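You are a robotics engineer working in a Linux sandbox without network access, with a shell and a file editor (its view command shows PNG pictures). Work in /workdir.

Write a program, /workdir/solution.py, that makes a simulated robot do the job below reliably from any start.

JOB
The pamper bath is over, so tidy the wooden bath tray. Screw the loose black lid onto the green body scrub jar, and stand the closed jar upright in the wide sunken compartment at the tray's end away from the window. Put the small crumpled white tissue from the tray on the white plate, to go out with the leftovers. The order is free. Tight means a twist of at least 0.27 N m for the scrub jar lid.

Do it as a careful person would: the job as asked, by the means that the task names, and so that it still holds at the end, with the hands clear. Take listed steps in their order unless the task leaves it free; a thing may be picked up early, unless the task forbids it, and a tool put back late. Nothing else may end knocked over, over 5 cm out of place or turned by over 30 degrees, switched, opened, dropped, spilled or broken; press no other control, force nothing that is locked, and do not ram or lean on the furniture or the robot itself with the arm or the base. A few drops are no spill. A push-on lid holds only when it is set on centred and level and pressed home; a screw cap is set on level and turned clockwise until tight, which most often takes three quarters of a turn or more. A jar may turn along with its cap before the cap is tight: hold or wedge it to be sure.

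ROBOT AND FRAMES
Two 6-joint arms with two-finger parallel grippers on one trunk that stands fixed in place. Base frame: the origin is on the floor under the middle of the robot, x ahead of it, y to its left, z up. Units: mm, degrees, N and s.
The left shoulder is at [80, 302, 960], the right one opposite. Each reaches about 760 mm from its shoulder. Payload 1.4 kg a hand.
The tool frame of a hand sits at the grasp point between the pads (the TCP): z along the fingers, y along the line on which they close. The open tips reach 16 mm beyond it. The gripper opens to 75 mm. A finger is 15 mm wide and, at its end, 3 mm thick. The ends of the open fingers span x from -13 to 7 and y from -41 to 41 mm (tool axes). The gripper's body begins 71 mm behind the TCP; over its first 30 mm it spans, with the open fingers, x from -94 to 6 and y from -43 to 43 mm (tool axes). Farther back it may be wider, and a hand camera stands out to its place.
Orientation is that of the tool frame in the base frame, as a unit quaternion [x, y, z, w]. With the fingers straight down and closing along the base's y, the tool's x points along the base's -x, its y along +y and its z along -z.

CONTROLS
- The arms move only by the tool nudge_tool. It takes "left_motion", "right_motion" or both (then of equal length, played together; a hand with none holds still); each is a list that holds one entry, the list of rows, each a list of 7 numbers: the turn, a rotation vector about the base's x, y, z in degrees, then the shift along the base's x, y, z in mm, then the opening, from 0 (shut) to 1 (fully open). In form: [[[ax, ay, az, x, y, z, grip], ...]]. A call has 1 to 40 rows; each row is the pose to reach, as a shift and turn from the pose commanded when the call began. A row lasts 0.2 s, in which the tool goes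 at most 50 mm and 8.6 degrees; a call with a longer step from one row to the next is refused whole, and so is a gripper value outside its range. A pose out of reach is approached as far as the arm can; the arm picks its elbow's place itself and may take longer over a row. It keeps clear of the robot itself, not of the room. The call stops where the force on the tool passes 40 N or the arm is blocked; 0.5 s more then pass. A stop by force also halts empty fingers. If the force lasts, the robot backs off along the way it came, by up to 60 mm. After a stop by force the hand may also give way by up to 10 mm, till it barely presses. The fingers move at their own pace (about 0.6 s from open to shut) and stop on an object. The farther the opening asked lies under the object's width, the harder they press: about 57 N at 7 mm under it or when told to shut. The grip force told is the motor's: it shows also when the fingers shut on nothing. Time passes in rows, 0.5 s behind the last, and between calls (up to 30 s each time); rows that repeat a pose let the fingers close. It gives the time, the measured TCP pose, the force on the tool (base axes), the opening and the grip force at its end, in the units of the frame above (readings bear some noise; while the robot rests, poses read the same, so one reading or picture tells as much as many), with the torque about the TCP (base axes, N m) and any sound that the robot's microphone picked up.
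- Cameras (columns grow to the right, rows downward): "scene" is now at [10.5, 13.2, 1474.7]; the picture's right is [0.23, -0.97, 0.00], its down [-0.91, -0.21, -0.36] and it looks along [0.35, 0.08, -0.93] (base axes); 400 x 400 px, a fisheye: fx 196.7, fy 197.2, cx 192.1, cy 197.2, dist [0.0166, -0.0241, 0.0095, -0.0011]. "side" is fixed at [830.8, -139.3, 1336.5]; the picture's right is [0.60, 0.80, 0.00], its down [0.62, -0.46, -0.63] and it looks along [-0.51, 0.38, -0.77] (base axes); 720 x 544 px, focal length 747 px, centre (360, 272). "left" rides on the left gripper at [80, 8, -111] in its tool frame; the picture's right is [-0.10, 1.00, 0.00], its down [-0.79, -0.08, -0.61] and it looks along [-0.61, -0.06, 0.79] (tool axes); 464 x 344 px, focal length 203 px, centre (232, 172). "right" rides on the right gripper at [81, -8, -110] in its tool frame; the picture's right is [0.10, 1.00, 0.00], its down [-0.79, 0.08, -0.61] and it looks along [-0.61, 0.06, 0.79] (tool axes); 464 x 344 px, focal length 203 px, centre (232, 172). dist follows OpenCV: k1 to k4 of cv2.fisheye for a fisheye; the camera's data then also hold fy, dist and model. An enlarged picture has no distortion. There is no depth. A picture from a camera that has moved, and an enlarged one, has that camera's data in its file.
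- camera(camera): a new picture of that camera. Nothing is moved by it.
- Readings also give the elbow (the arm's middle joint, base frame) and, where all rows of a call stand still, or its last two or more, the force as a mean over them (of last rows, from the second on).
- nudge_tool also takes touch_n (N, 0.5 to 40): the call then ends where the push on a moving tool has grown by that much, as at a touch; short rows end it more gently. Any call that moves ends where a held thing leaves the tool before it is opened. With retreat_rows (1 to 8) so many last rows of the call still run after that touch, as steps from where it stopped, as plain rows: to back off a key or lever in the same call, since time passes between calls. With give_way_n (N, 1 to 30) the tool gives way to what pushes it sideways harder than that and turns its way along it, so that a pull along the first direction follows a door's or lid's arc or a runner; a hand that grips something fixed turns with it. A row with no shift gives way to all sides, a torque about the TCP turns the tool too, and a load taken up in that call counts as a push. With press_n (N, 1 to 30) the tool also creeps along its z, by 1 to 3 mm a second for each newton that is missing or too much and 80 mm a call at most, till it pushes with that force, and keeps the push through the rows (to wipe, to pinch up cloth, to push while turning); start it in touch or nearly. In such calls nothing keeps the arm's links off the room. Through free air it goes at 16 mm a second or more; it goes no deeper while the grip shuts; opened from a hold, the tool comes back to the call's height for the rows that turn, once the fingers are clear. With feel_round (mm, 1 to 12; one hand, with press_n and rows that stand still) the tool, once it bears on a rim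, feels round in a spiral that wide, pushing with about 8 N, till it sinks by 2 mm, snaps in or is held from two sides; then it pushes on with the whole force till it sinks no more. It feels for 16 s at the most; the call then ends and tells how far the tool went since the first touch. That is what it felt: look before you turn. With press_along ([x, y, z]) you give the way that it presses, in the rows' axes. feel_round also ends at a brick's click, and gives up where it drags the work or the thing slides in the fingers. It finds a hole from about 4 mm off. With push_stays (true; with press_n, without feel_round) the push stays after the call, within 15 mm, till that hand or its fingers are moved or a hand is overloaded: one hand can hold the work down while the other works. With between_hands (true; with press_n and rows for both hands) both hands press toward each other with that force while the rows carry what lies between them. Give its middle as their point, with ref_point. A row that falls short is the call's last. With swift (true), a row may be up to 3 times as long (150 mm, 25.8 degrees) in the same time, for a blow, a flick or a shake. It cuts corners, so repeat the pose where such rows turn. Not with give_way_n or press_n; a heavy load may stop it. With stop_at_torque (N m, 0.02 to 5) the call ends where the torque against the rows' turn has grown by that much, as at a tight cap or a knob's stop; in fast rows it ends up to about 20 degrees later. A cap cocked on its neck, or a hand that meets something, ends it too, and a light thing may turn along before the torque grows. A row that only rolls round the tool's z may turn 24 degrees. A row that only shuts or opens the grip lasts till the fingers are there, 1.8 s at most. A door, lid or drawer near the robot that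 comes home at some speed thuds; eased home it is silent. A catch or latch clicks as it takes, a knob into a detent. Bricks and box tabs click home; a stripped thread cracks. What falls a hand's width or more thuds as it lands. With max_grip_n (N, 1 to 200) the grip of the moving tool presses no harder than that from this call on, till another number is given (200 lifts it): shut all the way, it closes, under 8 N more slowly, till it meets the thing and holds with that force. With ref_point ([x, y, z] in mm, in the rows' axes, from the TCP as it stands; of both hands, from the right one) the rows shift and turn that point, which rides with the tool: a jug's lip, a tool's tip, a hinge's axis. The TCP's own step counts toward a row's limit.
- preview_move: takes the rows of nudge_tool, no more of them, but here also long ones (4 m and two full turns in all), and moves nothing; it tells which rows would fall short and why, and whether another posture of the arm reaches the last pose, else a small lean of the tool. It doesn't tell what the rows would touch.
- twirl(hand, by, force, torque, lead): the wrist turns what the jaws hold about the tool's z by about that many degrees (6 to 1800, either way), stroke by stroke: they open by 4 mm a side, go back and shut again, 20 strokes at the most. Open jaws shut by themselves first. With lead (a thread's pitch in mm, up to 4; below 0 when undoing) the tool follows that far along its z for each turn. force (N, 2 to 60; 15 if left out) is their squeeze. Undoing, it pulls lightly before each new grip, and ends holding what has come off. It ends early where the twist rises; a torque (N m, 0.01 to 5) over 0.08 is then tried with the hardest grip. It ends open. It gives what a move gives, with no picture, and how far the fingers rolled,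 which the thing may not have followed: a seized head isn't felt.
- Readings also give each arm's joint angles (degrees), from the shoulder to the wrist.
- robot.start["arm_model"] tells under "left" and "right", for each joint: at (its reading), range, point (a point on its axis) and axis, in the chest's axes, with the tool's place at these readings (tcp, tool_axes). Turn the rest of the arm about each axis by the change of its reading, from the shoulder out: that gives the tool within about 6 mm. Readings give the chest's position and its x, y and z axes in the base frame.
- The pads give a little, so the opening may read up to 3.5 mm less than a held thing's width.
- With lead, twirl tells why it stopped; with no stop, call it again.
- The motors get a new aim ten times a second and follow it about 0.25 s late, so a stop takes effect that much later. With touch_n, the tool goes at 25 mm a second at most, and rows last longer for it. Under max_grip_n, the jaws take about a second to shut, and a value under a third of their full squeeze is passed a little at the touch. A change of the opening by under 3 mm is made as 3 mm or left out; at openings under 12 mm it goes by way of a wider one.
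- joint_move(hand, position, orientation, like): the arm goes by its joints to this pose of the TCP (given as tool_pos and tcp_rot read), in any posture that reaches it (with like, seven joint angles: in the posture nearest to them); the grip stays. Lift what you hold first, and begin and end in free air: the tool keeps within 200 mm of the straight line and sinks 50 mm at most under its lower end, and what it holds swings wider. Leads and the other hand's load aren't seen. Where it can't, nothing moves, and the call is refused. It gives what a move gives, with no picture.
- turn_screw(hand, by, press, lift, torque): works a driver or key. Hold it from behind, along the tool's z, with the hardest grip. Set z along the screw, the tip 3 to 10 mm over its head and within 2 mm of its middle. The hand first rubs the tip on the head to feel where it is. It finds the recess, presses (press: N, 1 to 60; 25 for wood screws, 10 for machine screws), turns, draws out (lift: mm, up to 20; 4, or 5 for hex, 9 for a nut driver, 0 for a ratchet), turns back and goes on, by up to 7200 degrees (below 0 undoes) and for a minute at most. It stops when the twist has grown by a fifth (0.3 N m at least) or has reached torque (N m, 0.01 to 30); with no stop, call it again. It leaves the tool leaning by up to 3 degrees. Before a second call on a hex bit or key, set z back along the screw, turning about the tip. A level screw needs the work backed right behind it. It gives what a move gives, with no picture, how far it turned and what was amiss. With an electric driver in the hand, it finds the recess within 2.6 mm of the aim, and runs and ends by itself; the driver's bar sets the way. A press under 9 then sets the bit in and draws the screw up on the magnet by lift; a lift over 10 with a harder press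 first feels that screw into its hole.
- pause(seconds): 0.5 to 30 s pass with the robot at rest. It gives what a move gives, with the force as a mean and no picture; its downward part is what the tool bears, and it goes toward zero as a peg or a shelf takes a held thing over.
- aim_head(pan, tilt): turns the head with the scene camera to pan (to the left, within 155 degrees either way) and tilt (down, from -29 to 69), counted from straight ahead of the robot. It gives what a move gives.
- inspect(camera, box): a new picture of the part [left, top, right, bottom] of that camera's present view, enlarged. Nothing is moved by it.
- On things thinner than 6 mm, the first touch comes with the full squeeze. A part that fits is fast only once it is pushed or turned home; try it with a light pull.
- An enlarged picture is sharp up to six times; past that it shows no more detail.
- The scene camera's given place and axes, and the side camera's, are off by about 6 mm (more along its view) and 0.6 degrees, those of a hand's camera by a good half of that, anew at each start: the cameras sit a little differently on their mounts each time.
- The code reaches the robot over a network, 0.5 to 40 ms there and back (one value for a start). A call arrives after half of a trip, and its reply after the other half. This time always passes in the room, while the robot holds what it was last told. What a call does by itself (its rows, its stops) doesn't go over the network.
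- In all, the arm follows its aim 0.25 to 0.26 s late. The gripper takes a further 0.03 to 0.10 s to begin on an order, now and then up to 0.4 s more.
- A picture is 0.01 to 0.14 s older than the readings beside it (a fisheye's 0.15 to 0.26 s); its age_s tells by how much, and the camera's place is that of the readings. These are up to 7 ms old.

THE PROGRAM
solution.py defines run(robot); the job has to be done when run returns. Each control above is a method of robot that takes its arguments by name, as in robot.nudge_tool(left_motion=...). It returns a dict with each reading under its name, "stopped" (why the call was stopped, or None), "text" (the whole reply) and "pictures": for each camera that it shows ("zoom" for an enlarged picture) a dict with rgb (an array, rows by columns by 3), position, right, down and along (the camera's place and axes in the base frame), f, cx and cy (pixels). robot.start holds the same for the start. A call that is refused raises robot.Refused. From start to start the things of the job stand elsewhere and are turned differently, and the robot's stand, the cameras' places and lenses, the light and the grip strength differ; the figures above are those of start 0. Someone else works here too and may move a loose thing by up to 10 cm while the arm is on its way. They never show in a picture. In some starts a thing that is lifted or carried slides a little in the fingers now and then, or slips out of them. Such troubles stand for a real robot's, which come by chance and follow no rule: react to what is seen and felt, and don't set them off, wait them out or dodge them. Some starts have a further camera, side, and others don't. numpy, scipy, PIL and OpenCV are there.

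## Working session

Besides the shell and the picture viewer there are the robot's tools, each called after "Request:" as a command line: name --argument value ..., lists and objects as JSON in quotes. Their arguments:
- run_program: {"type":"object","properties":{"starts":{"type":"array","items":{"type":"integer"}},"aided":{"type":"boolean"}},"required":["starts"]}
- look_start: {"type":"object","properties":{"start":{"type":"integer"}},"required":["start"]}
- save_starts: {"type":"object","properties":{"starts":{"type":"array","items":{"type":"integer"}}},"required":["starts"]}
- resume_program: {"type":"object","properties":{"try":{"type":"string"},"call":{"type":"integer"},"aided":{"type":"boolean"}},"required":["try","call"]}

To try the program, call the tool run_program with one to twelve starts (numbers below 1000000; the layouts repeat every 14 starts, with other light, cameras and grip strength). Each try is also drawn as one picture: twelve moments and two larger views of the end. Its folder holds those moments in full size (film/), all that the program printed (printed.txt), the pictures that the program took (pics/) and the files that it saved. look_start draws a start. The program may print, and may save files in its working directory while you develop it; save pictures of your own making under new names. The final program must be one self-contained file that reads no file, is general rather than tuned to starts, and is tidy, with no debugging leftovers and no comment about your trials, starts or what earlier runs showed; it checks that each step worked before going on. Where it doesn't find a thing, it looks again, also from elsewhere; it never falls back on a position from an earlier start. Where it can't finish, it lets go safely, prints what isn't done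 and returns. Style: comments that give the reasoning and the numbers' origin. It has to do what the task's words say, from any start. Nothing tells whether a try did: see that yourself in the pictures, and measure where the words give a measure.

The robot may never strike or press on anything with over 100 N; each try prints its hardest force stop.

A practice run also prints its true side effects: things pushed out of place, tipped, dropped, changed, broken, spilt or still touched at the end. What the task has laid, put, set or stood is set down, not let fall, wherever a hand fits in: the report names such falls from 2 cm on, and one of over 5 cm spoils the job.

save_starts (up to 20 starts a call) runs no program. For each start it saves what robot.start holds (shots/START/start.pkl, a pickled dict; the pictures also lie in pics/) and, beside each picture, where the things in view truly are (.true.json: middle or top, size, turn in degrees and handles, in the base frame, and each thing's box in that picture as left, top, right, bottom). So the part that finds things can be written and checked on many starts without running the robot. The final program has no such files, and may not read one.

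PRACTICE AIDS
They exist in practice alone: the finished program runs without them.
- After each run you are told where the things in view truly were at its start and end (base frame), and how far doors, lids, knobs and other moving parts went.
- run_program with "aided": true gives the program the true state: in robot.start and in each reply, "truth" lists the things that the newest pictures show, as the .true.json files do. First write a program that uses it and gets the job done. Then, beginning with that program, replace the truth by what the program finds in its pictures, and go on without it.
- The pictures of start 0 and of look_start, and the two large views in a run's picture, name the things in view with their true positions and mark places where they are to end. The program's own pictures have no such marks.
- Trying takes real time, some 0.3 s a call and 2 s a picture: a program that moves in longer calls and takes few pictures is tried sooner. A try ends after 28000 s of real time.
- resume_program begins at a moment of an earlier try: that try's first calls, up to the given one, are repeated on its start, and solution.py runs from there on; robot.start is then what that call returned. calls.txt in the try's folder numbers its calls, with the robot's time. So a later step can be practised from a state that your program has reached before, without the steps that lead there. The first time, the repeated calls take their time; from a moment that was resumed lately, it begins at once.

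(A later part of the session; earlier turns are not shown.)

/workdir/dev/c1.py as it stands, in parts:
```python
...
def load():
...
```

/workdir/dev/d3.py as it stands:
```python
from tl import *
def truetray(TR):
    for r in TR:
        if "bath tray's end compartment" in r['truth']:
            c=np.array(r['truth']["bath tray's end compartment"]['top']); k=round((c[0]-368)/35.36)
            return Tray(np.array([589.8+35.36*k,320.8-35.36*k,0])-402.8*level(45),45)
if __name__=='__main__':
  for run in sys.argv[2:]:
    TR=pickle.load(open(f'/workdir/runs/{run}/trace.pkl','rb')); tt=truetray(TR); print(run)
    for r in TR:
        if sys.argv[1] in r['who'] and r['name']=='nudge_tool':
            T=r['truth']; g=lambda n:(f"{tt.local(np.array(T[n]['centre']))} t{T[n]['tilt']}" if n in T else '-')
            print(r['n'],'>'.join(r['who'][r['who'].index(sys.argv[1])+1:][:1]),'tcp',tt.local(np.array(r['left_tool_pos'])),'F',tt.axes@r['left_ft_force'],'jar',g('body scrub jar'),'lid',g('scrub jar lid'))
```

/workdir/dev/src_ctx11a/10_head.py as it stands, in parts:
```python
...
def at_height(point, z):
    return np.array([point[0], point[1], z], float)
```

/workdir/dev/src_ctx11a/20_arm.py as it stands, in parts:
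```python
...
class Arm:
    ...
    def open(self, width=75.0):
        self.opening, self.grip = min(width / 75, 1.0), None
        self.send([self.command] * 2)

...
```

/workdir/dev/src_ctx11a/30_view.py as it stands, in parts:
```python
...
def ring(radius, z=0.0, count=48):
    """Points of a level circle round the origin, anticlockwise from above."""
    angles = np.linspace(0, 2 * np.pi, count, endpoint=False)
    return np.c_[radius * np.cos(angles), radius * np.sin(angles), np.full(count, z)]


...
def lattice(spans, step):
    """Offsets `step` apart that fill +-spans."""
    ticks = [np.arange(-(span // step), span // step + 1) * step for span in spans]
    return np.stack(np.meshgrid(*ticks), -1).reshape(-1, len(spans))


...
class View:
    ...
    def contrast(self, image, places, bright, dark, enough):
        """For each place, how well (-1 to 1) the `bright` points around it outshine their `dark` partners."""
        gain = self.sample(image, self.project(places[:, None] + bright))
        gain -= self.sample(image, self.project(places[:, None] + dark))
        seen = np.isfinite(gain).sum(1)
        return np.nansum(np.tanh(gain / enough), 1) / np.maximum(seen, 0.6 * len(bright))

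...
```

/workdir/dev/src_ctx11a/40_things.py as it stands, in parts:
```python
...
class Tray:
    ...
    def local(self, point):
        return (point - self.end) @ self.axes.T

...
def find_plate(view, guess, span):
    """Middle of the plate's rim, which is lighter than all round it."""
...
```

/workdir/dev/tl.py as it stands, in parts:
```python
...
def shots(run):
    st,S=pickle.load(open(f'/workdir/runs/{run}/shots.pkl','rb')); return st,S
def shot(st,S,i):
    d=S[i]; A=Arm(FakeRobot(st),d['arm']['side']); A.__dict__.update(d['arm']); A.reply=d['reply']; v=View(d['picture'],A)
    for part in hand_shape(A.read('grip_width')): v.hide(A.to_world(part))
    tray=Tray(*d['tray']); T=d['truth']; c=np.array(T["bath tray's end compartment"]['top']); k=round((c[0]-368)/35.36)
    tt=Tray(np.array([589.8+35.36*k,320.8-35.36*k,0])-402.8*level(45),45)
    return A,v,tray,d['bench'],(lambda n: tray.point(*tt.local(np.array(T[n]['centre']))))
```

```bash
cd /workdir/dev && cat > d5.py <<'EOF'
from d3 import *
for d in sorted(sum((glob.glob(f'/workdir/runs/{r}_start*') for r in sys.argv[1:]),[])):
    try: TR=pickle.load(open(f'{d}/trace.pkl','rb'))
    except Exception: continue
    tt=truetray(TR); out={}
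    for r in TR:
        j=r['truth'].get('body scrub jar')
        if j and j['centre'][2]<613.5 and j['tilt']<=3:
            a=tt.local(np.array(j['centre']))[1]
            if not 84.5<a<94: out.setdefault((round(a,1),j['tilt']),'>'.join(w for w in r['who'] if w not in('send','follow','go','settle','track','work','close_jar'))[-28:])
    if out: print(d.split('/')[-1],out)
EOF
python3 d5.py 036 039 040 042 044 045 049 052 055 056 057 059 064 065 | cut -c1-250; grep -n "SLOT" ../src/*.py | cut -c1-140
```

```text
039_start1 {(np.float64(97.6), 0): '_run_code>start_thread>sweep', (np.float64(83.5), 1): '_run_code>start_thread>sweep', (np.float64(82.8), 1): 'le_as_main>_run_code>tighten'}
039_start10 {(np.float64(97.6), 1): '_run_code>move_jar>lower', (np.float64(97.6), 0): 'n_code>move_jar>release>jaws', (np.float64(98.3), 0): 'le_as_main>_run_code>put_lid', (np.float64(94.1), 0): 'le_as_main>_run_code>tighten', (np.float64(96.9), 2)
039_start11 {(np.float64(97.6), 1): '_run_code>start_thread>sweep', (np.float64(94.8), 0): '_run_code>start_thread>sweep'}
039_start3 {(np.float64(96.2), 0): '_run_code>start_thread>sweep'}
039_start34 {(np.float64(94.8), 2): '_run_code>start_thread>sweep', (np.float64(82.1), 3): '_run_code>start_thread>sweep'}
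039_start4 {(np.float64(94.8), 0): '_run_code>start_thread>sweep'}
039_start5 {(np.float64(97.6), 1): '_run_code>start_thread>sweep', (np.float64(84.2), 1): '_run_code>start_thread>sweep', (np.float64(84.2), 0): 'le_as_main>_run_code>tighten'}
039_start6 {(np.float64(98.3), 3): '_run_code>start_thread>sweep', (np.float64(94.8), 0): '_code>stand_jar>release>jaws', (np.float64(94.1), 0): '_as_main>_run_code>stand_jar'}
039_start7 {(np.float64(97.6), 2): '_run_code>start_thread>sweep', (np.float64(94.8), 1): '_run_code>start_thread>sweep'}
039_start8 {(np.float64(96.2), 0): '_run_code>start_thread>sweep', (np.float64(82.8), 1): '_run_code>start_thread>sweep'}
039_start9 {(np.float64(98.3), 1): '_run_code>start_thread>sweep'}
040_start100921 {(np.float64(96.9), 0): 'start_thread>sweep'}
040_start1012 {(np.float64(82.8), 2): 'start_thread>sweep'}
040_start2113 {(np.float64(94.8), 1): 'move_jar>lower', (np.float64(94.8), 0): 'move_jar>lower', (np.float64(94.8), 2): 'put_lid', (np.float64(98.3), 3): 'start_thread>sweep', (np.float64(97.6), 2): 'start_thread>sweep'}
040_start3214 {(np.float64(97.6), 0): 'start_thread>sweep', (np.float64(82.8), 1): 'start_thread>sweep'}
040_start5416 {(np.float64(98.3), 3): 'start_thread>sweep'}
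040_start6517 {(np.float64(96.9), 2): 'start_thread>sweep', (np.float64(96.2), 2): 'tighten'}
040_start70618 {(np.float64(96.9), 3): 'start_thread>sweep'}
040_start80719 {(np.float64(95.5), 0): 'start_thread>sweep', (np.float64(82.8), 0): 'start_thread>sweep'}
040_start90820 {(np.float64(97.6), 1): 'start_thread>sweep', (np.float64(82.8), 0): 'start_thread>sweep'}
042_start10 {(np.float64(94.1), 0): 'start_thread>sweep'}
042_start12 {(np.float64(98.3), 0): 'take_lid_on_jar>grasp', (np.float64(97.6), 2): 'start_thread>sweep', (np.float64(83.5), 0): 'recover>back_off', (np.float64(82.1), 0): 'survey>park'}
042_start13 {(np.float64(97.6), 1): 'start_thread>sweep'}
042_start14 {(np.float64(82.8), 2): 'start_thread>sweep', (np.float64(83.5), 0): 'survey>park'}
042_start15 {(np.float64(97.6), 0): 'start_thread>sweep'}
042_start16 {(np.float64(97.6), 0): 'start_thread>sweep', (np.float64(82.8), 1): 'start_thread>sweep'}
042_start17 {(np.float64(94.8), 0): 'start_thread>sweep', (np.float64(96.2), 1): 'start_thread>sweep', (np.float64(95.5), 1): 'start_thread'}
042_start18 {(np.float64(98.3), 2): 'start_thread>sweep'}
042_start19 {(np.float64(94.1), 0): 'start_thread>sweep', (np.float64(94.8), 0): 'start_thread>sweep'}
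042_start20 {(np.float64(97.6), 1): 'start_thread>sweep', (np.float64(82.8), 2): 'start_thread>sweep', (np.float64(97.6), 0): 'survey>park'}
042_start21 {(np.float64(97.6), 1): 'start_thread>sweep', (np.float64(97.6), 2): 'recover>back_off'}
042_start23 {(np.float64(94.8), 0): 'take_lid_on_jar>grasp', (np.float64(96.9), 1): 'put_lid', (np.float64(96.9), 0): 'put_lid', (np.float64(97.6), 2): 'start_thread>sweep', (np.float64(98.3), 1): 'start_thread>sweep', (np.float64(98.3), 2): 'start_t
044_start13 {(np.float64(98.3), 0): 'start_thread>sweep', (np.float64(82.8), 0): 'start_thread>sweep', (np.float64(83.5), 0): 'start_thread'}
044_start18 {(np.float64(97.6), 1): 'start_thread>sweep'}
044_start19 {(np.float64(97.6), 1): 'start_thread>sweep'}
044_start20 {(np.float64(97.6), 2): 'start_thread>sweep', (np.float64(82.8), 2): 'start_thread>sweep', (np.float64(82.8), 3): 'start_thread'}
045_start14 {(np.float64(97.6), 0): 'start_thread>sweep', (np.float64(82.8), 3): 'start_thread>sweep'}
045_start15 {(np.float64(97.6), 0): 'start_thread>sweep', (np.float64(82.8), 2): 'start_thread>sweep'}
045_start17 {(np.float64(96.2), 1): 'start_thread>sweep', (np.float64(96.9), 2): 'start_thread>sweep'}
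045_start23 {(np.float64(94.8), 0): 'start_thread>sweep'}
045_start24 {(np.float64(94.8), 0): 'start_thread>sweep', (np.float64(83.5), 1): 'start_thread>sweep'}
045_start25 {(np.float64(97.6), 1): 'start_thread>sweep'}
045_start26 {(np.float64(94.1), 0): 'start_thread>sweep', (np.float64(97.6), 1): 'start_thread>sweep'}
045_start27 {(np.float64(97.6), 1): 'start_thread>sweep', (np.float64(96.9), 1): 'start_thread'}
049_start28 {(np.float64(96.2), 0): 'start_thread>sweep', (np.float64(83.5), 2): 'start_thread>sweep', (np.float64(82.8), 2): 'start_thread'}
049_start29 {(np.float64(94.8), 1): 'put_lid', (np.float64(94.1), 1): 'put_lid', (np.float64(94.8), 0): 'start_thread>sweep'}
049_start30 {(np.float64(97.6), 1): 'start_thread>sweep', (np.float64(84.2), 2): 'start_thread>sweep'}
049_start31 {(np.float64(94.1), 0): 'start_thread>sweep', (np.float64(84.2), 2): 'start_thread>sweep', (np.float64(83.5), 2): 'start_thread>sweep'}
049_start32 {(np.float64(97.6), 2): 'start_thread>sweep', (np.float64(94.8), 0): 'swing_jar>sweep', (np.float64(95.5), 0): 'take_lid_on_jar>grasp', (np.float64(97.6), 0): 'start_thread>sweep', (np.float64(95.5), 1): 'start_thread>sweep'}
049_start33 {(np.float64(97.6), 0): 'start_thread>sweep'}
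049_start35 {(np.float64(97.6), 3): 'start_thread>sweep'}
049_start36 {(np.float64(82.8), 1): 'start_thread>sweep'}
052_start37 {(np.float64(97.6), 0): 'start_thread>sweep', (np.float64(82.8), 1): 'start_thread>sweep'}
052_start39 {(np.float64(94.8), 0): 'start_thread>sweep', (np.float64(97.6), 1): 'start_thread>sweep', (np.float64(84.2), 0): 'stand_jar'}
052_start40 {(np.float64(97.6), 1): 'start_thread>sweep', (np.float64(84.2), 2): 'start_thread>sweep'}
052_start41 {(np.float64(98.3), 0): 'start_thread>sweep', (np.float64(97.6), 0): 'start_thread>sweep'}
052_start42 {(np.float64(94.8), 0): 'start_thread>sweep', (np.float64(97.6), 1): 'start_thread>sweep'}
052_start43 {(np.float64(97.6), 0): 'start_thread>sweep', (np.float64(83.5), 2): 'start_thread>sweep'}
052_start44 {(np.float64(96.9), 0): 'start_thread>sweep', (np.float64(82.8), 2): 'start_thread>sweep'}
055_start38 {(np.float64(94.1), 0): 'start_thread>sweep'}
059_start14 {(np.float64(97.6), 2): 'start_thread>sweep'}
059_start18 {(np.float64(98.3), 2): 'start_thread>sweep'}
059_start23 {(np.float64(96.9), 0): 'start_thread>sweep'}
059_start29 {(np.float64(82.8), 0): 'start_thread>sweep'}
059_start38 {(np.float64(98.3), 1): 'start_thread>sweep', (np.float64(83.5), 3): 'start_thread>sweep'}
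064_start50 {(np.float64(94.1), 0): 'start_thread>sweep', (np.float64(83.5), 0): 'start_thread>sweep'}
064_start51 {(np.float64(82.8), 2): 'start_thread>sweep'}
064_start53 {(np.float64(82.8), 2): 'start_thread>sweep'}
064_start54 {(np.float64(97.6), 1): 'start_thread>sweep'}
064_start55 {(np.float64(95.5), 0): 'start_thread>sweep', (np.float64(96.9), 1): 'start_thread>sweep', (np.float64(97.6), 1): 'start_thread'}
065_start50 {(np.float64(97.6), 0): 'start_thread>sweep', (np.float64(82.8), 1): 'start_thread>sweep'}
065_start52 {(np.float64(94.1), 0): 'start_thread>sweep'}
065_start54 {(np.float64(94.1), 1): 'recover>set_down', (np.float64(94.8), 1): 'recover>set_down', (np.float64(94.1), 0): 'recover>release>open', (np.float64(97.6), 2): 'start_thread>sweep'}
065_start56 {(np.float64(84.2), 1): 'put_lid', (np.float64(84.2), 0): 'put_lid'}
065_start57 {(np.float64(94.1), 0): 'start_thread>sweep', (np.float64(83.5), 1): 'start_thread>sweep'}
../src/40_things.py:9:SLOT = 88.0                                           # middle of the wide compartment, from the tray's near end
../src/50_bench.py:86:        if self.jar is not None and tray.local(self.jar)[1] < SLOT + JAR_RADIUS:
../src/60_jar.py:96:        return self.bench.tray.point(0, SLOT, FLOOR)
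../src/60_jar.py:105:        return angle(self.jar_axis) < 8 and abs(across) < 45 and abs(along - SLOT) < 18 and z < (FLOOR + DECK) / 2
../src/60_jar.py:173:        search = [bench.tray.point(across, *place) for place in ((SLOT, FLOOR), (200, DECK)) for across in (-50, 50)]
../src/60_jar.py:302:        standing = bench.tray.point(np.clip(across, -55, 55), *((SLOT, FLOOR) if along < SLOT + 55 else (along, DECK)))
```

```bash
cd /workdir/dev && cat > d6.py <<'EOF'
from tl import *
R=[]
for d in sorted(sum((glob.glob(f'/workdir/runs/{r}_start*') for r in sys.argv[1:]),[])):
    try: st,S=shots(d.split('/')[-1])
    except Exception: continue
    for i,s in enumerate(S):
        if s['where']=='put' or (s['where']=='g' and 'put' in s['who']):
            A,v,tray,b,tru=shot(st,S,i); P=at_height(tru('snack plate'),PLATE_RIM)
            p,m=find_plate(v,b['plate'],110)
            places=at_height(b['plate'],PLATE_RIM)+lattice((110,110,0),4.0); far=np.linalg.norm(places-p,axis=1)>30
            gap=v.gap(b['plate'],4.0); sc=v.contrast(v.blue,places,ring(PLATE_RADIUS-gap),ring(PLATE_RADIUS+gap),4.0)
            k=np.where(far,sc,-1).argmax(); p2,m2=find_plate(v,places[k],6)
            R.append((m,np.linalg.norm(p-P),np.linalg.norm(p-b['plate']),m2,sc.max(),sc[k]))
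R=np.array(R); np.set_printoptions(precision=2); print(len(R)); print(np.percentile(R,(0,5,50,90,100),axis=0)); print(R[np.argsort(R[:,0])[:4]])
EOF
python3 d6.py 044 045 049 052 055 056 057 059 064 065
```

```text
43
[[ 0.3   1.83  1.41  0.08  0.52  0.17]
 [ 0.37  2.8   2.75  0.09  0.58  0.21]
 [ 0.52  6.51  5.77  0.11  0.67  0.25]
 [ 0.61 12.4  15.18  0.12  0.73  0.27]
 [ 0.65 15.86 94.86  0.13  0.75  0.3 ]]
[[ 0.3   1.83 94.86  0.11  0.52  0.17]
 [ 0.36  4.76  2.7   0.09  0.59  0.23]
 [ 0.37 14.69 15.6   0.09  0.59  0.21]
 [ 0.37 13.85 13.89  0.08  0.63  0.21]]
```

```bash
cd /workdir && ls && ls src dev | head -100 && cat build && grep -n "SLOT" src/*.py && grep -n "0\.33" src/*.py
```

```text
__pycache__
build
dev
m_scene.png
mk
mont.py
pics
runs
shots
solution.py
src
start0
tools_truth.py
v.png
v2.png
dev:
a1.py
a2.py
a3.py
a4.py
a5.py
a6.py
a7.py
a8.py
an.py
arm2.py
b1.py
b2.py
b3.py
b4.py
b5.py
b6.py
b7.py
b8.py
b9.py
ba.pkl
ba2.pkl
c1.py
c2.py
c3.py
d1.py
d2.py
d3.py
d4.py
d5.py
d6.py
dbg.py
e1.py
e10.py
e11.py
e12.py
e13.py
e14.py
e15.py
e16.py
e17.py
e18.py
e2.py
e3.py
e4.py
e5.py
e6.py
e7.py
e8.py
e9.py
e_a.py
e_b.py
e_c.py
ed.py
err.pkl
ev.py
jarshots.pkl
labelshots.pkl
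lib.py
r1.py
r2.py
r3.py
r4.py
r5.py
reg.pkl
shape.py
sm.py
solution_ctx11a.py
src_ctx10a
src_ctx10b
src_ctx11a
src_ctx5
src_ctx9a
sv.py
t1.py
t10.py
t11.py
t2.py
t3.py
t4.py
t5.py
t6.py
t7.py
t8.py
t9.py
tl.py
u1.py
u2.py
u3.py
u4.py
u5.py
v1.py
v2.py
w1.py
w2.py
w3.py
w4.py
w5.py
x1.py
x10.py
#!/bin/bash
# ./build -> final program; ./build rN -> development run with dev/dbg.py + dev/rN.py
cd /workdir
if [ -z "$1" ]; then cat src/*.py > solution.py; else cat src/*.py dev/dbg.py dev/$1.py > solution.py; fi
python3 -m py_compile solution.py && wc -l solution.py
src/40_things.py:9:SLOT = 88.0                                           # middle of the wide compartment, from the tray's near end
src/50_bench.py:86:        if self.jar is not None and tray.local(self.jar)[1] < SLOT + JAR_RADIUS:
src/60_jar.py:96:        return self.bench.tray.point(0, SLOT, FLOOR)
src/60_jar.py:105:        return angle(self.jar_axis) < 8 and abs(across) < 45 and abs(along - SLOT) < 18 and z < (FLOOR + DECK) / 2
src/60_jar.py:173:        search = [bench.tray.point(across, *place) for place in ((SLOT, FLOOR), (200, DECK)) for across in (-50, 50)]
src/60_jar.py:302:        standing = bench.tray.point(np.clip(across, -55, 55), *((SLOT, FLOOR) if along < SLOT + 55 else (along, DECK)))
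src/70_tissue.py:114:            plate = sure(find_plate(bench.look(left), bench.plate, 110), 0.33)   # from here only half of its rim shows
```

```bash
cd /workdir && cat dev/ed.py && wc -l src/*.py
```

```text
def sub(p, old, new, count=1):
    p='/workdir/src/'+p; s=open(p).read(); assert old in s, (p, old); open(p,'w').write(s.replace(old,new,count))
def between(p, a, b, new):
    p='/workdir/src/'+p; s=open(p).read(); i=s.index(a); j=s.index(b,i) if b else len(s); open(p,'w').write(s[:i]+new+s[j:])
   57 src/10_head.py
  276 src/20_arm.py
  142 src/30_view.py
  363 src/40_things.py
  216 src/50_bench.py
  484 src/60_jar.py
  121 src/70_tissue.py
   48 src/80_run.py
 1707 total
```

```bash
cd /workdir && cat src/10_head.py src/20_arm.py
```

```text
"""Tidy the bath tray: close the scrub jar, stand it in the end compartment, put the tissue on the plate.

The head finds the tray and the things on it roughly. The arms' readings are off by more than the job allows, so
before each step a hand's camera corrects them against the tray's rails and the plate, and then looks closely at the
thing to be handled. Things are found by laying their known outlines on the picture; a "match" is the share of such
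an outline that lies on real edges, and each step asks for clearly more of it than clutter gives.

A step that goes wrong raises Trouble. The hands then put down what they hold, and the work goes on from what a new
look shows. Units are mm, degrees, N and N m, in the base frame unless said otherwise.
"""
import functools

import cv2
import numpy as np
from scipy.optimize import least_squares
from scipy.spatial.transform import Rotation

UP = np.array([0.0, 0.0, 1.0])


class Trouble(Exception):
    """A step did not work out."""


def level(heading):
    """Horizontal unit vector at this azimuth."""
    return np.array([np.cos(np.radians(heading)), np.sin(np.radians(heading)), 0.0])


def azimuth(vector):
    """Degrees anticlockwise from straight ahead, as seen from above."""
    return np.degrees(np.arctan2(vector[1], vector[0]))


def turn(vector):
    """Rotation by a rotation vector in degrees."""
    return Rotation.from_rotvec(vector, degrees=True)


def tilting(axis, onto):
    """The least rotation that takes one direction onto another."""
    return Rotation.align_vectors([onto], [axis])[0]


def angle(axis, other=UP):
    """Degrees between two unit vectors."""
    return np.degrees(np.arccos(np.clip(axis @ other, -1, 1)))


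def attitude(heading, lean):
    """Tool orientation with its camera facing `heading` and the fingers swung `lean` from straight down that way."""
    return turn(heading * UP) * turn([0, 180 - lean, 0])


def at_height(point, z):
    return np.array([point[0], point[1], z], float)


# ---------------------------------------------------------------- arms

JOINTS = [0, 1, 3, 4, 5, 6]                   # the model's third joint is fixed
WRIST_TO_TCP = np.array([45.0, 0.0, 200.0])   # from the model, in tool axes; an error of angle swings this lever
# The joints act as springs with friction. Both are measured from how far a joint's reading lies off its command:
STIFFNESS = np.radians([80, 80, 80, 10, 10, 10])      # N m per degree, under a known load
PLAY = np.array([0.18, 0.75, 0.27, 0.25, 0.3, 0.3])   # degrees by which it trails while it moves


class Chain:
    """Kinematics of one arm, from the robot's own model."""

    def __init__(self, model, chest):
        self.at = np.array(model["at"])[JOINTS]
        self.limits = np.array(model["range"])[JOINTS]
        self.points = np.array(model["point"])[JOINTS] + chest
        axes = np.array(model["axis"])[JOINTS]
        self.axes = axes / np.linalg.norm(axes, axis=1)[:, None]
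        self.tcp = np.array(model["tcp"]) + chest
        self.tool = Rotation.from_matrix(np.array(model["tool_axes"]).T)

    def forward(self, joints):
        """Tool position, orientation and Jacobian (per radian, in metres)."""
        rot, shift, points, axes = np.eye(3), np.zeros(3), [], []
        for point, axis, change in zip(self.points, self.axes, np.radians(joints - self.at)):
            points.append(rot @ point + shift)
            axes.append(rot @ axis)
            step = cv2.Rodrigues(axis * change)[0]
            shift = shift + rot @ (point - step @ point)
            rot = rot @ step
        tcp = rot @ self.tcp + shift
        jacobian = np.hstack([np.cross(axes, tcp - np.array(points)) / 1000, axes]).T
        return tcp, Rotation.from_matrix(rot) * self.tool, jacobian

    def inverse(self, position, orientation, near):
        """The joints closest to `near` that reach the pose, or None."""
        joints = np.array(near, float)
        for _ in range(50):
            tcp, rot, jacobian = self.forward(joints)
            error = np.r_[(position - tcp) / 1000, (orientation * rot.inv()).as_rotvec()]
            if np.linalg.norm(error) < 1e-5:
                return joints
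            step = np.linalg.solve(jacobian.T @ jacobian + 1e-6 * np.eye(6), jacobian.T @ error)
            joints += np.clip(np.degrees(step), -12, 12)
        return None

    def margin(self, joints):
        """Degrees left to the nearest joint limit."""
        if joints is None:
            return -np.inf
        return min((joints - self.limits[:, 0]).min(), (self.limits[:, 1] - joints).min())

    def comfort(self, joints):
        """The same for planning: with the elbow nearly straight the readings stray by centimetres, so that is out."""
        return -np.inf if joints is None else min(self.margin(joints), joints[2] - 38)

    def clip(self, joints, spare):
        return np.clip(joints, self.limits[:, 0] + spare, self.limits[:, 1] - spare)

    def rows(self, start, path):
        """The path with joints put in between wherever a step is more than a row's 50 mm or 8.6 degrees."""
        rows = []
        for first, last in zip([start] + path, path):
            (here, frame, _), (there, goal, _) = self.forward(first), self.forward(last)
            share = max(np.linalg.norm(there - here) / 45, np.degrees((goal * frame.inv()).magnitude()) / 8.2)
            rows += list(np.linspace(first, last, 2 + int(share))[1:])
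        return rows


def eased(steps):
    """Fractions of a way, at most 1 / steps apart, that start and end softly: the arm overshoots a sudden stop."""
    count = int(np.ceil(steps)) + 3
    speed = np.minimum(1, np.minimum(np.arange(count) + 0.5, count - np.arange(count) - 0.5) / 3)
    return np.cumsum(speed) / speed.sum()


class Arm:
    """One arm, steered in true coordinates.

    Its readings are off by some millimetres and degrees, which the hand's camera measures (`skew`, `offset`).
    Its joints trail their command by friction and load, so the command is led by just that much.
    """

    def __init__(self, robot, side):
        self.robot, self.side, self.reply = robot, side, robot.start
        self.other = None             # the second arm
        self.chain = Chain(robot.start["arm_model"][side], np.array(robot.start["chest position"]))
        self.skew, self.offset = Rotation.identity(), np.zeros(3)
        self.lens = self.to_tool(robot.start["pictures"][side]["position"])
        self.calibrated = False
        self.opening = 1.0
        self.grip = None              # width of what the fingers hold
        self.command = self.joints()
        self.bias = np.zeros(6)       # steady lag of the joints
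        self.load = 0.0               # weight that the hand carries
        self.push = np.zeros(3)       # force that the tool is made to exert

    def read(self, name):
        return np.array(self.reply[f"{self.side}_{name}"])

    @property
    def position(self):
        return self.read("tool_pos") + self.misreading(self.orientation)

    @property
    def orientation(self):
        return self.skew * Rotation.from_quat(self.read("tcp_rot"))

    @property
    def heading(self):
        return azimuth(self.orientation.apply([0, 1, 0])) - 90

    def misreading(self, orientation):
        """How far the TCP truly lies from its reading when the tool is turned like this."""
        return self.offset + orientation.apply(WRIST_TO_TCP) - (self.skew.inv() * orientation).apply(WRIST_TO_TCP)

    def correct(self, rotation, shift):
        """Take note that the tool is truly turned and shifted by this much more than was thought."""
        position = self.position + shift
        self.skew = turn(rotation) * self.skew
        self.offset = self.offset + position - self.position

    def to_world(self, point):
        return self.position + self.orientation.apply(point)

    def to_tool(self, point):
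        return self.orientation.inv().apply(point - self.position)

    def joints(self):
        """The present joint angles, worked out from the pose, which is read more finely."""
        angles = self.read("joint angles")[JOINTS]
        exact = self.chain.inverse(self.read("tool_pos"), Rotation.from_quat(self.read("tcp_rot")), angles)
        return angles if exact is None else exact

    def solve(self, position, orientation, near=None):
        """Joint readings at which the tool truly has this pose, or None."""
        near = self.joints() if near is None else near
        return self.chain.inverse(position - self.misreading(orientation), self.skew.inv() * orientation, near)

    def bend(self, joints, force):
        """Degrees by which the joints give way when the tool exerts this force."""
        return self.chain.forward(joints)[2][:3].T @ force / STIFFNESS

    def send(self, commands, **options):
        """Play joint commands as rows, which count from the last command."""
        commands = self.chain.rows(self.command, commands)
        for first in range(0, len(commands), 40):
            origin, frame, _ = self.chain.forward(self.command)
            rows = []
            for self.command in commands[first:first + 40]:
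                position, orientation, _ = self.chain.forward(self.command)
                rotation = (orientation * frame.inv()).as_rotvec(degrees=True)
                rows.append([float(x) for x in (*rotation, *(position - origin), self.opening)])
            self.reply = self.other.reply = self.robot.nudge_tool(**{f"{self.side}_motion": [rows]}, **options)
            lost = self.grip and self.read("grip_width") < 0.5 * self.grip
            if lost:
                self.grip, self.load = None, 0.0
            if self.reply["stopped"]:
                for arm in (self, self.other):   # a stop makes the measured pose the command, for both arms
                    arm.command, arm.push = arm.joints(), np.zeros(3)
                raise Trouble(self.reply["stopped"])
            if "out of reach" in self.reply["text"]:   # the rest of the rows has then been left out
                self.command = self.joints() + self.bias
                raise Trouble(f"the {self.side} arm is in its own way")
            if lost:
                raise Trouble(f"the {self.side} hand has lost what it held")

    def track(self, path, push=0.0, touching=False):
        """Pass through the joint positions, one a row, while the downward push fades over to `push` newtons."""
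        joints = self.joints()
        lag = self.command - joints - self.bias - self.bend(joints, self.push)
        play = np.clip(lag, -PLAY, PLAY)
        excess, commands, travel = lag - play, [], np.zeros(6)
        for i, ahead in enumerate(path):
            step, joints = ahead - joints, ahead
            # The lead swings over quickly when a joint reverses; `travel` is its way since then.
            play = np.clip(play + 8 * step, -PLAY, PLAY)
            travel = np.where(step * travel < 0, 0, travel) + step
            share = min(1.0, (i + 1) / min(len(path), 5))
            force = self.push + ((self.load - push) * UP - self.push) * share
            lead = self.bias + play + excess * (1 - share) + self.bend(joints, force)
            commands.append(self.chain.clip(joints + lead, 0.3))
        self.push = (self.load - push) * UP
        self.send(commands + commands[-1:])
        if not push and not touching:
            # Only joints that were really sliding tell their steady lag; the others may just be stuck.
            bias = self.bias + (joints - self.joints()) * np.where(np.abs(travel) > 0.3, 0.6, 0.3)
            self.bias = np.clip(bias, -2.5, 2.5)
            self.command = self.command - (bias - self.bias)   # no joint lags by more, so the command was misjudged

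    def follow(self, poses, slack=1.0, **options):
        """The same for poses; a joint that should pass its limit by up to `slack` degrees just stays there."""
        path = [self.joints()]
        for position, orientation in poses:
            path.append(self.solve(position, orientation, path[-1]))
            if self.chain.margin(path[-1]) < -slack or np.abs(path[-1] - path[-2]).max() > 25:
                raise Trouble(f"the {self.side} arm does not reach {position.round()}")
        self.track([self.chain.clip(joints, 1.0) for joints in path[1:]], **options)

    def glide(self, position, orientation):
        """Go to a pose with all joints turning evenly, on a curve that bends no joint further than its ends do."""
        start, end = self.joints(), self.solve(position, orientation, self.chain.at)
        if self.chain.margin(end) < 0:
            raise Trouble(f"the {self.side} arm does not reach {position.round()}")
        self.track([start + share * (end - start) for share in eased(np.abs(end - start).max() / 8)])

    def go(self, position, orientation=None, speed=30.0, **options):
        """Go straight to a pose, at up to `speed` mm a row."""
        start, frame = self.position, self.orientation
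        way = np.asarray(position) - start
        swing = np.zeros(3) if orientation is None else (orientation * frame.inv()).as_rotvec(degrees=True)
        steps = max(np.linalg.norm(way) / speed, np.linalg.norm(swing) / 6.5)
        self.follow([(start + way * s, turn(swing * s) * frame) for s in eased(steps)], **options)

    def sweep(self, pivot, axis, degrees, pace=6.0, **options):
        """Turn the tool about the axis through `pivot`, by `pace` degrees a row."""
        arm, frame = self.position - pivot, self.orientation
        swings = [turn(degrees * share * axis) for share in eased(abs(degrees) / pace)]
        self.follow([(pivot + swing.apply(arm), swing * frame) for swing in swings], **options)

    def sweep_room(self, pivot, axis, way):
        """How far the joints let the tool turn about that axis; `way` is 1 for anticlockwise, -1 for clockwise."""
        joints, arm, frame = self.joints(), self.position - pivot, self.orientation
        for degrees in range(0, 360, 3):
            swing = turn(way * (degrees + 3) * axis)
            joints = self.solve(pivot + swing.apply(arm), swing * frame, joints)
            if self.chain.comfort(joints) < 2.5:
                break
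        return degrees

    def twist(self, pivot, axis):
        """Torque on the tool about the axis through `pivot`."""
        return (self.read("ft_torque") + np.cross(self.position - pivot, self.read("ft_force")) / 1000) @ axis

    def settle(self, position, orientation=None, within=1.5, speed=8.0, tries=4):
        """Go to a pose in free air and correct until the reading agrees; returns what error is left."""
        orientation = self.orientation if orientation is None else orientation
        for _ in range(tries):
            self.go(position, orientation, speed)
            if np.linalg.norm(self.position - position) < within:
                break
        return np.linalg.norm(self.position - position)

    def grasp(self, least, most, thing, firmly=True):
        """Shut the fingers, which must stop at a width that fits the thing."""
        self.opening = 0.0
        # Under 8 N they close slowly; a knock would run through the tray and upset the fruit in the glass.
        self.send([self.command] * 2, max_grip_n=6)
        if firmly:
            self.send([self.command] * 2, max_grip_n=200)
        if not least < self.read("grip_width") < most:
            raise Trouble(f"the {self.side} hand missed the {thing}")
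        self.grip = self.read("grip_width")

    def open(self, width=75.0):
        self.opening, self.grip = min(width / 75, 1.0), None
        self.send([self.command] * 2)

    def release(self, width=75.0):
        """Open the hand without its jumping up as the weight leaves it."""
        self.load = 0.0
        self.go(self.position, touching=True)
        self.open(width)

    def set_down(self):
        """Lower what the hand holds in short steps until something bears it; the soft arm then pushes with some 4 N."""
        for _ in range(15):
            height = self.position[2]
            self.go(self.position - 8 * UP, speed=4, touching=True)
            if height - self.position[2] < 3:
                break

    def back_off(self, distance):
        """Draw the hand back along its fingers."""
        self.go(self.to_world([0, 0, -distance]), speed=6, slack=20)
```

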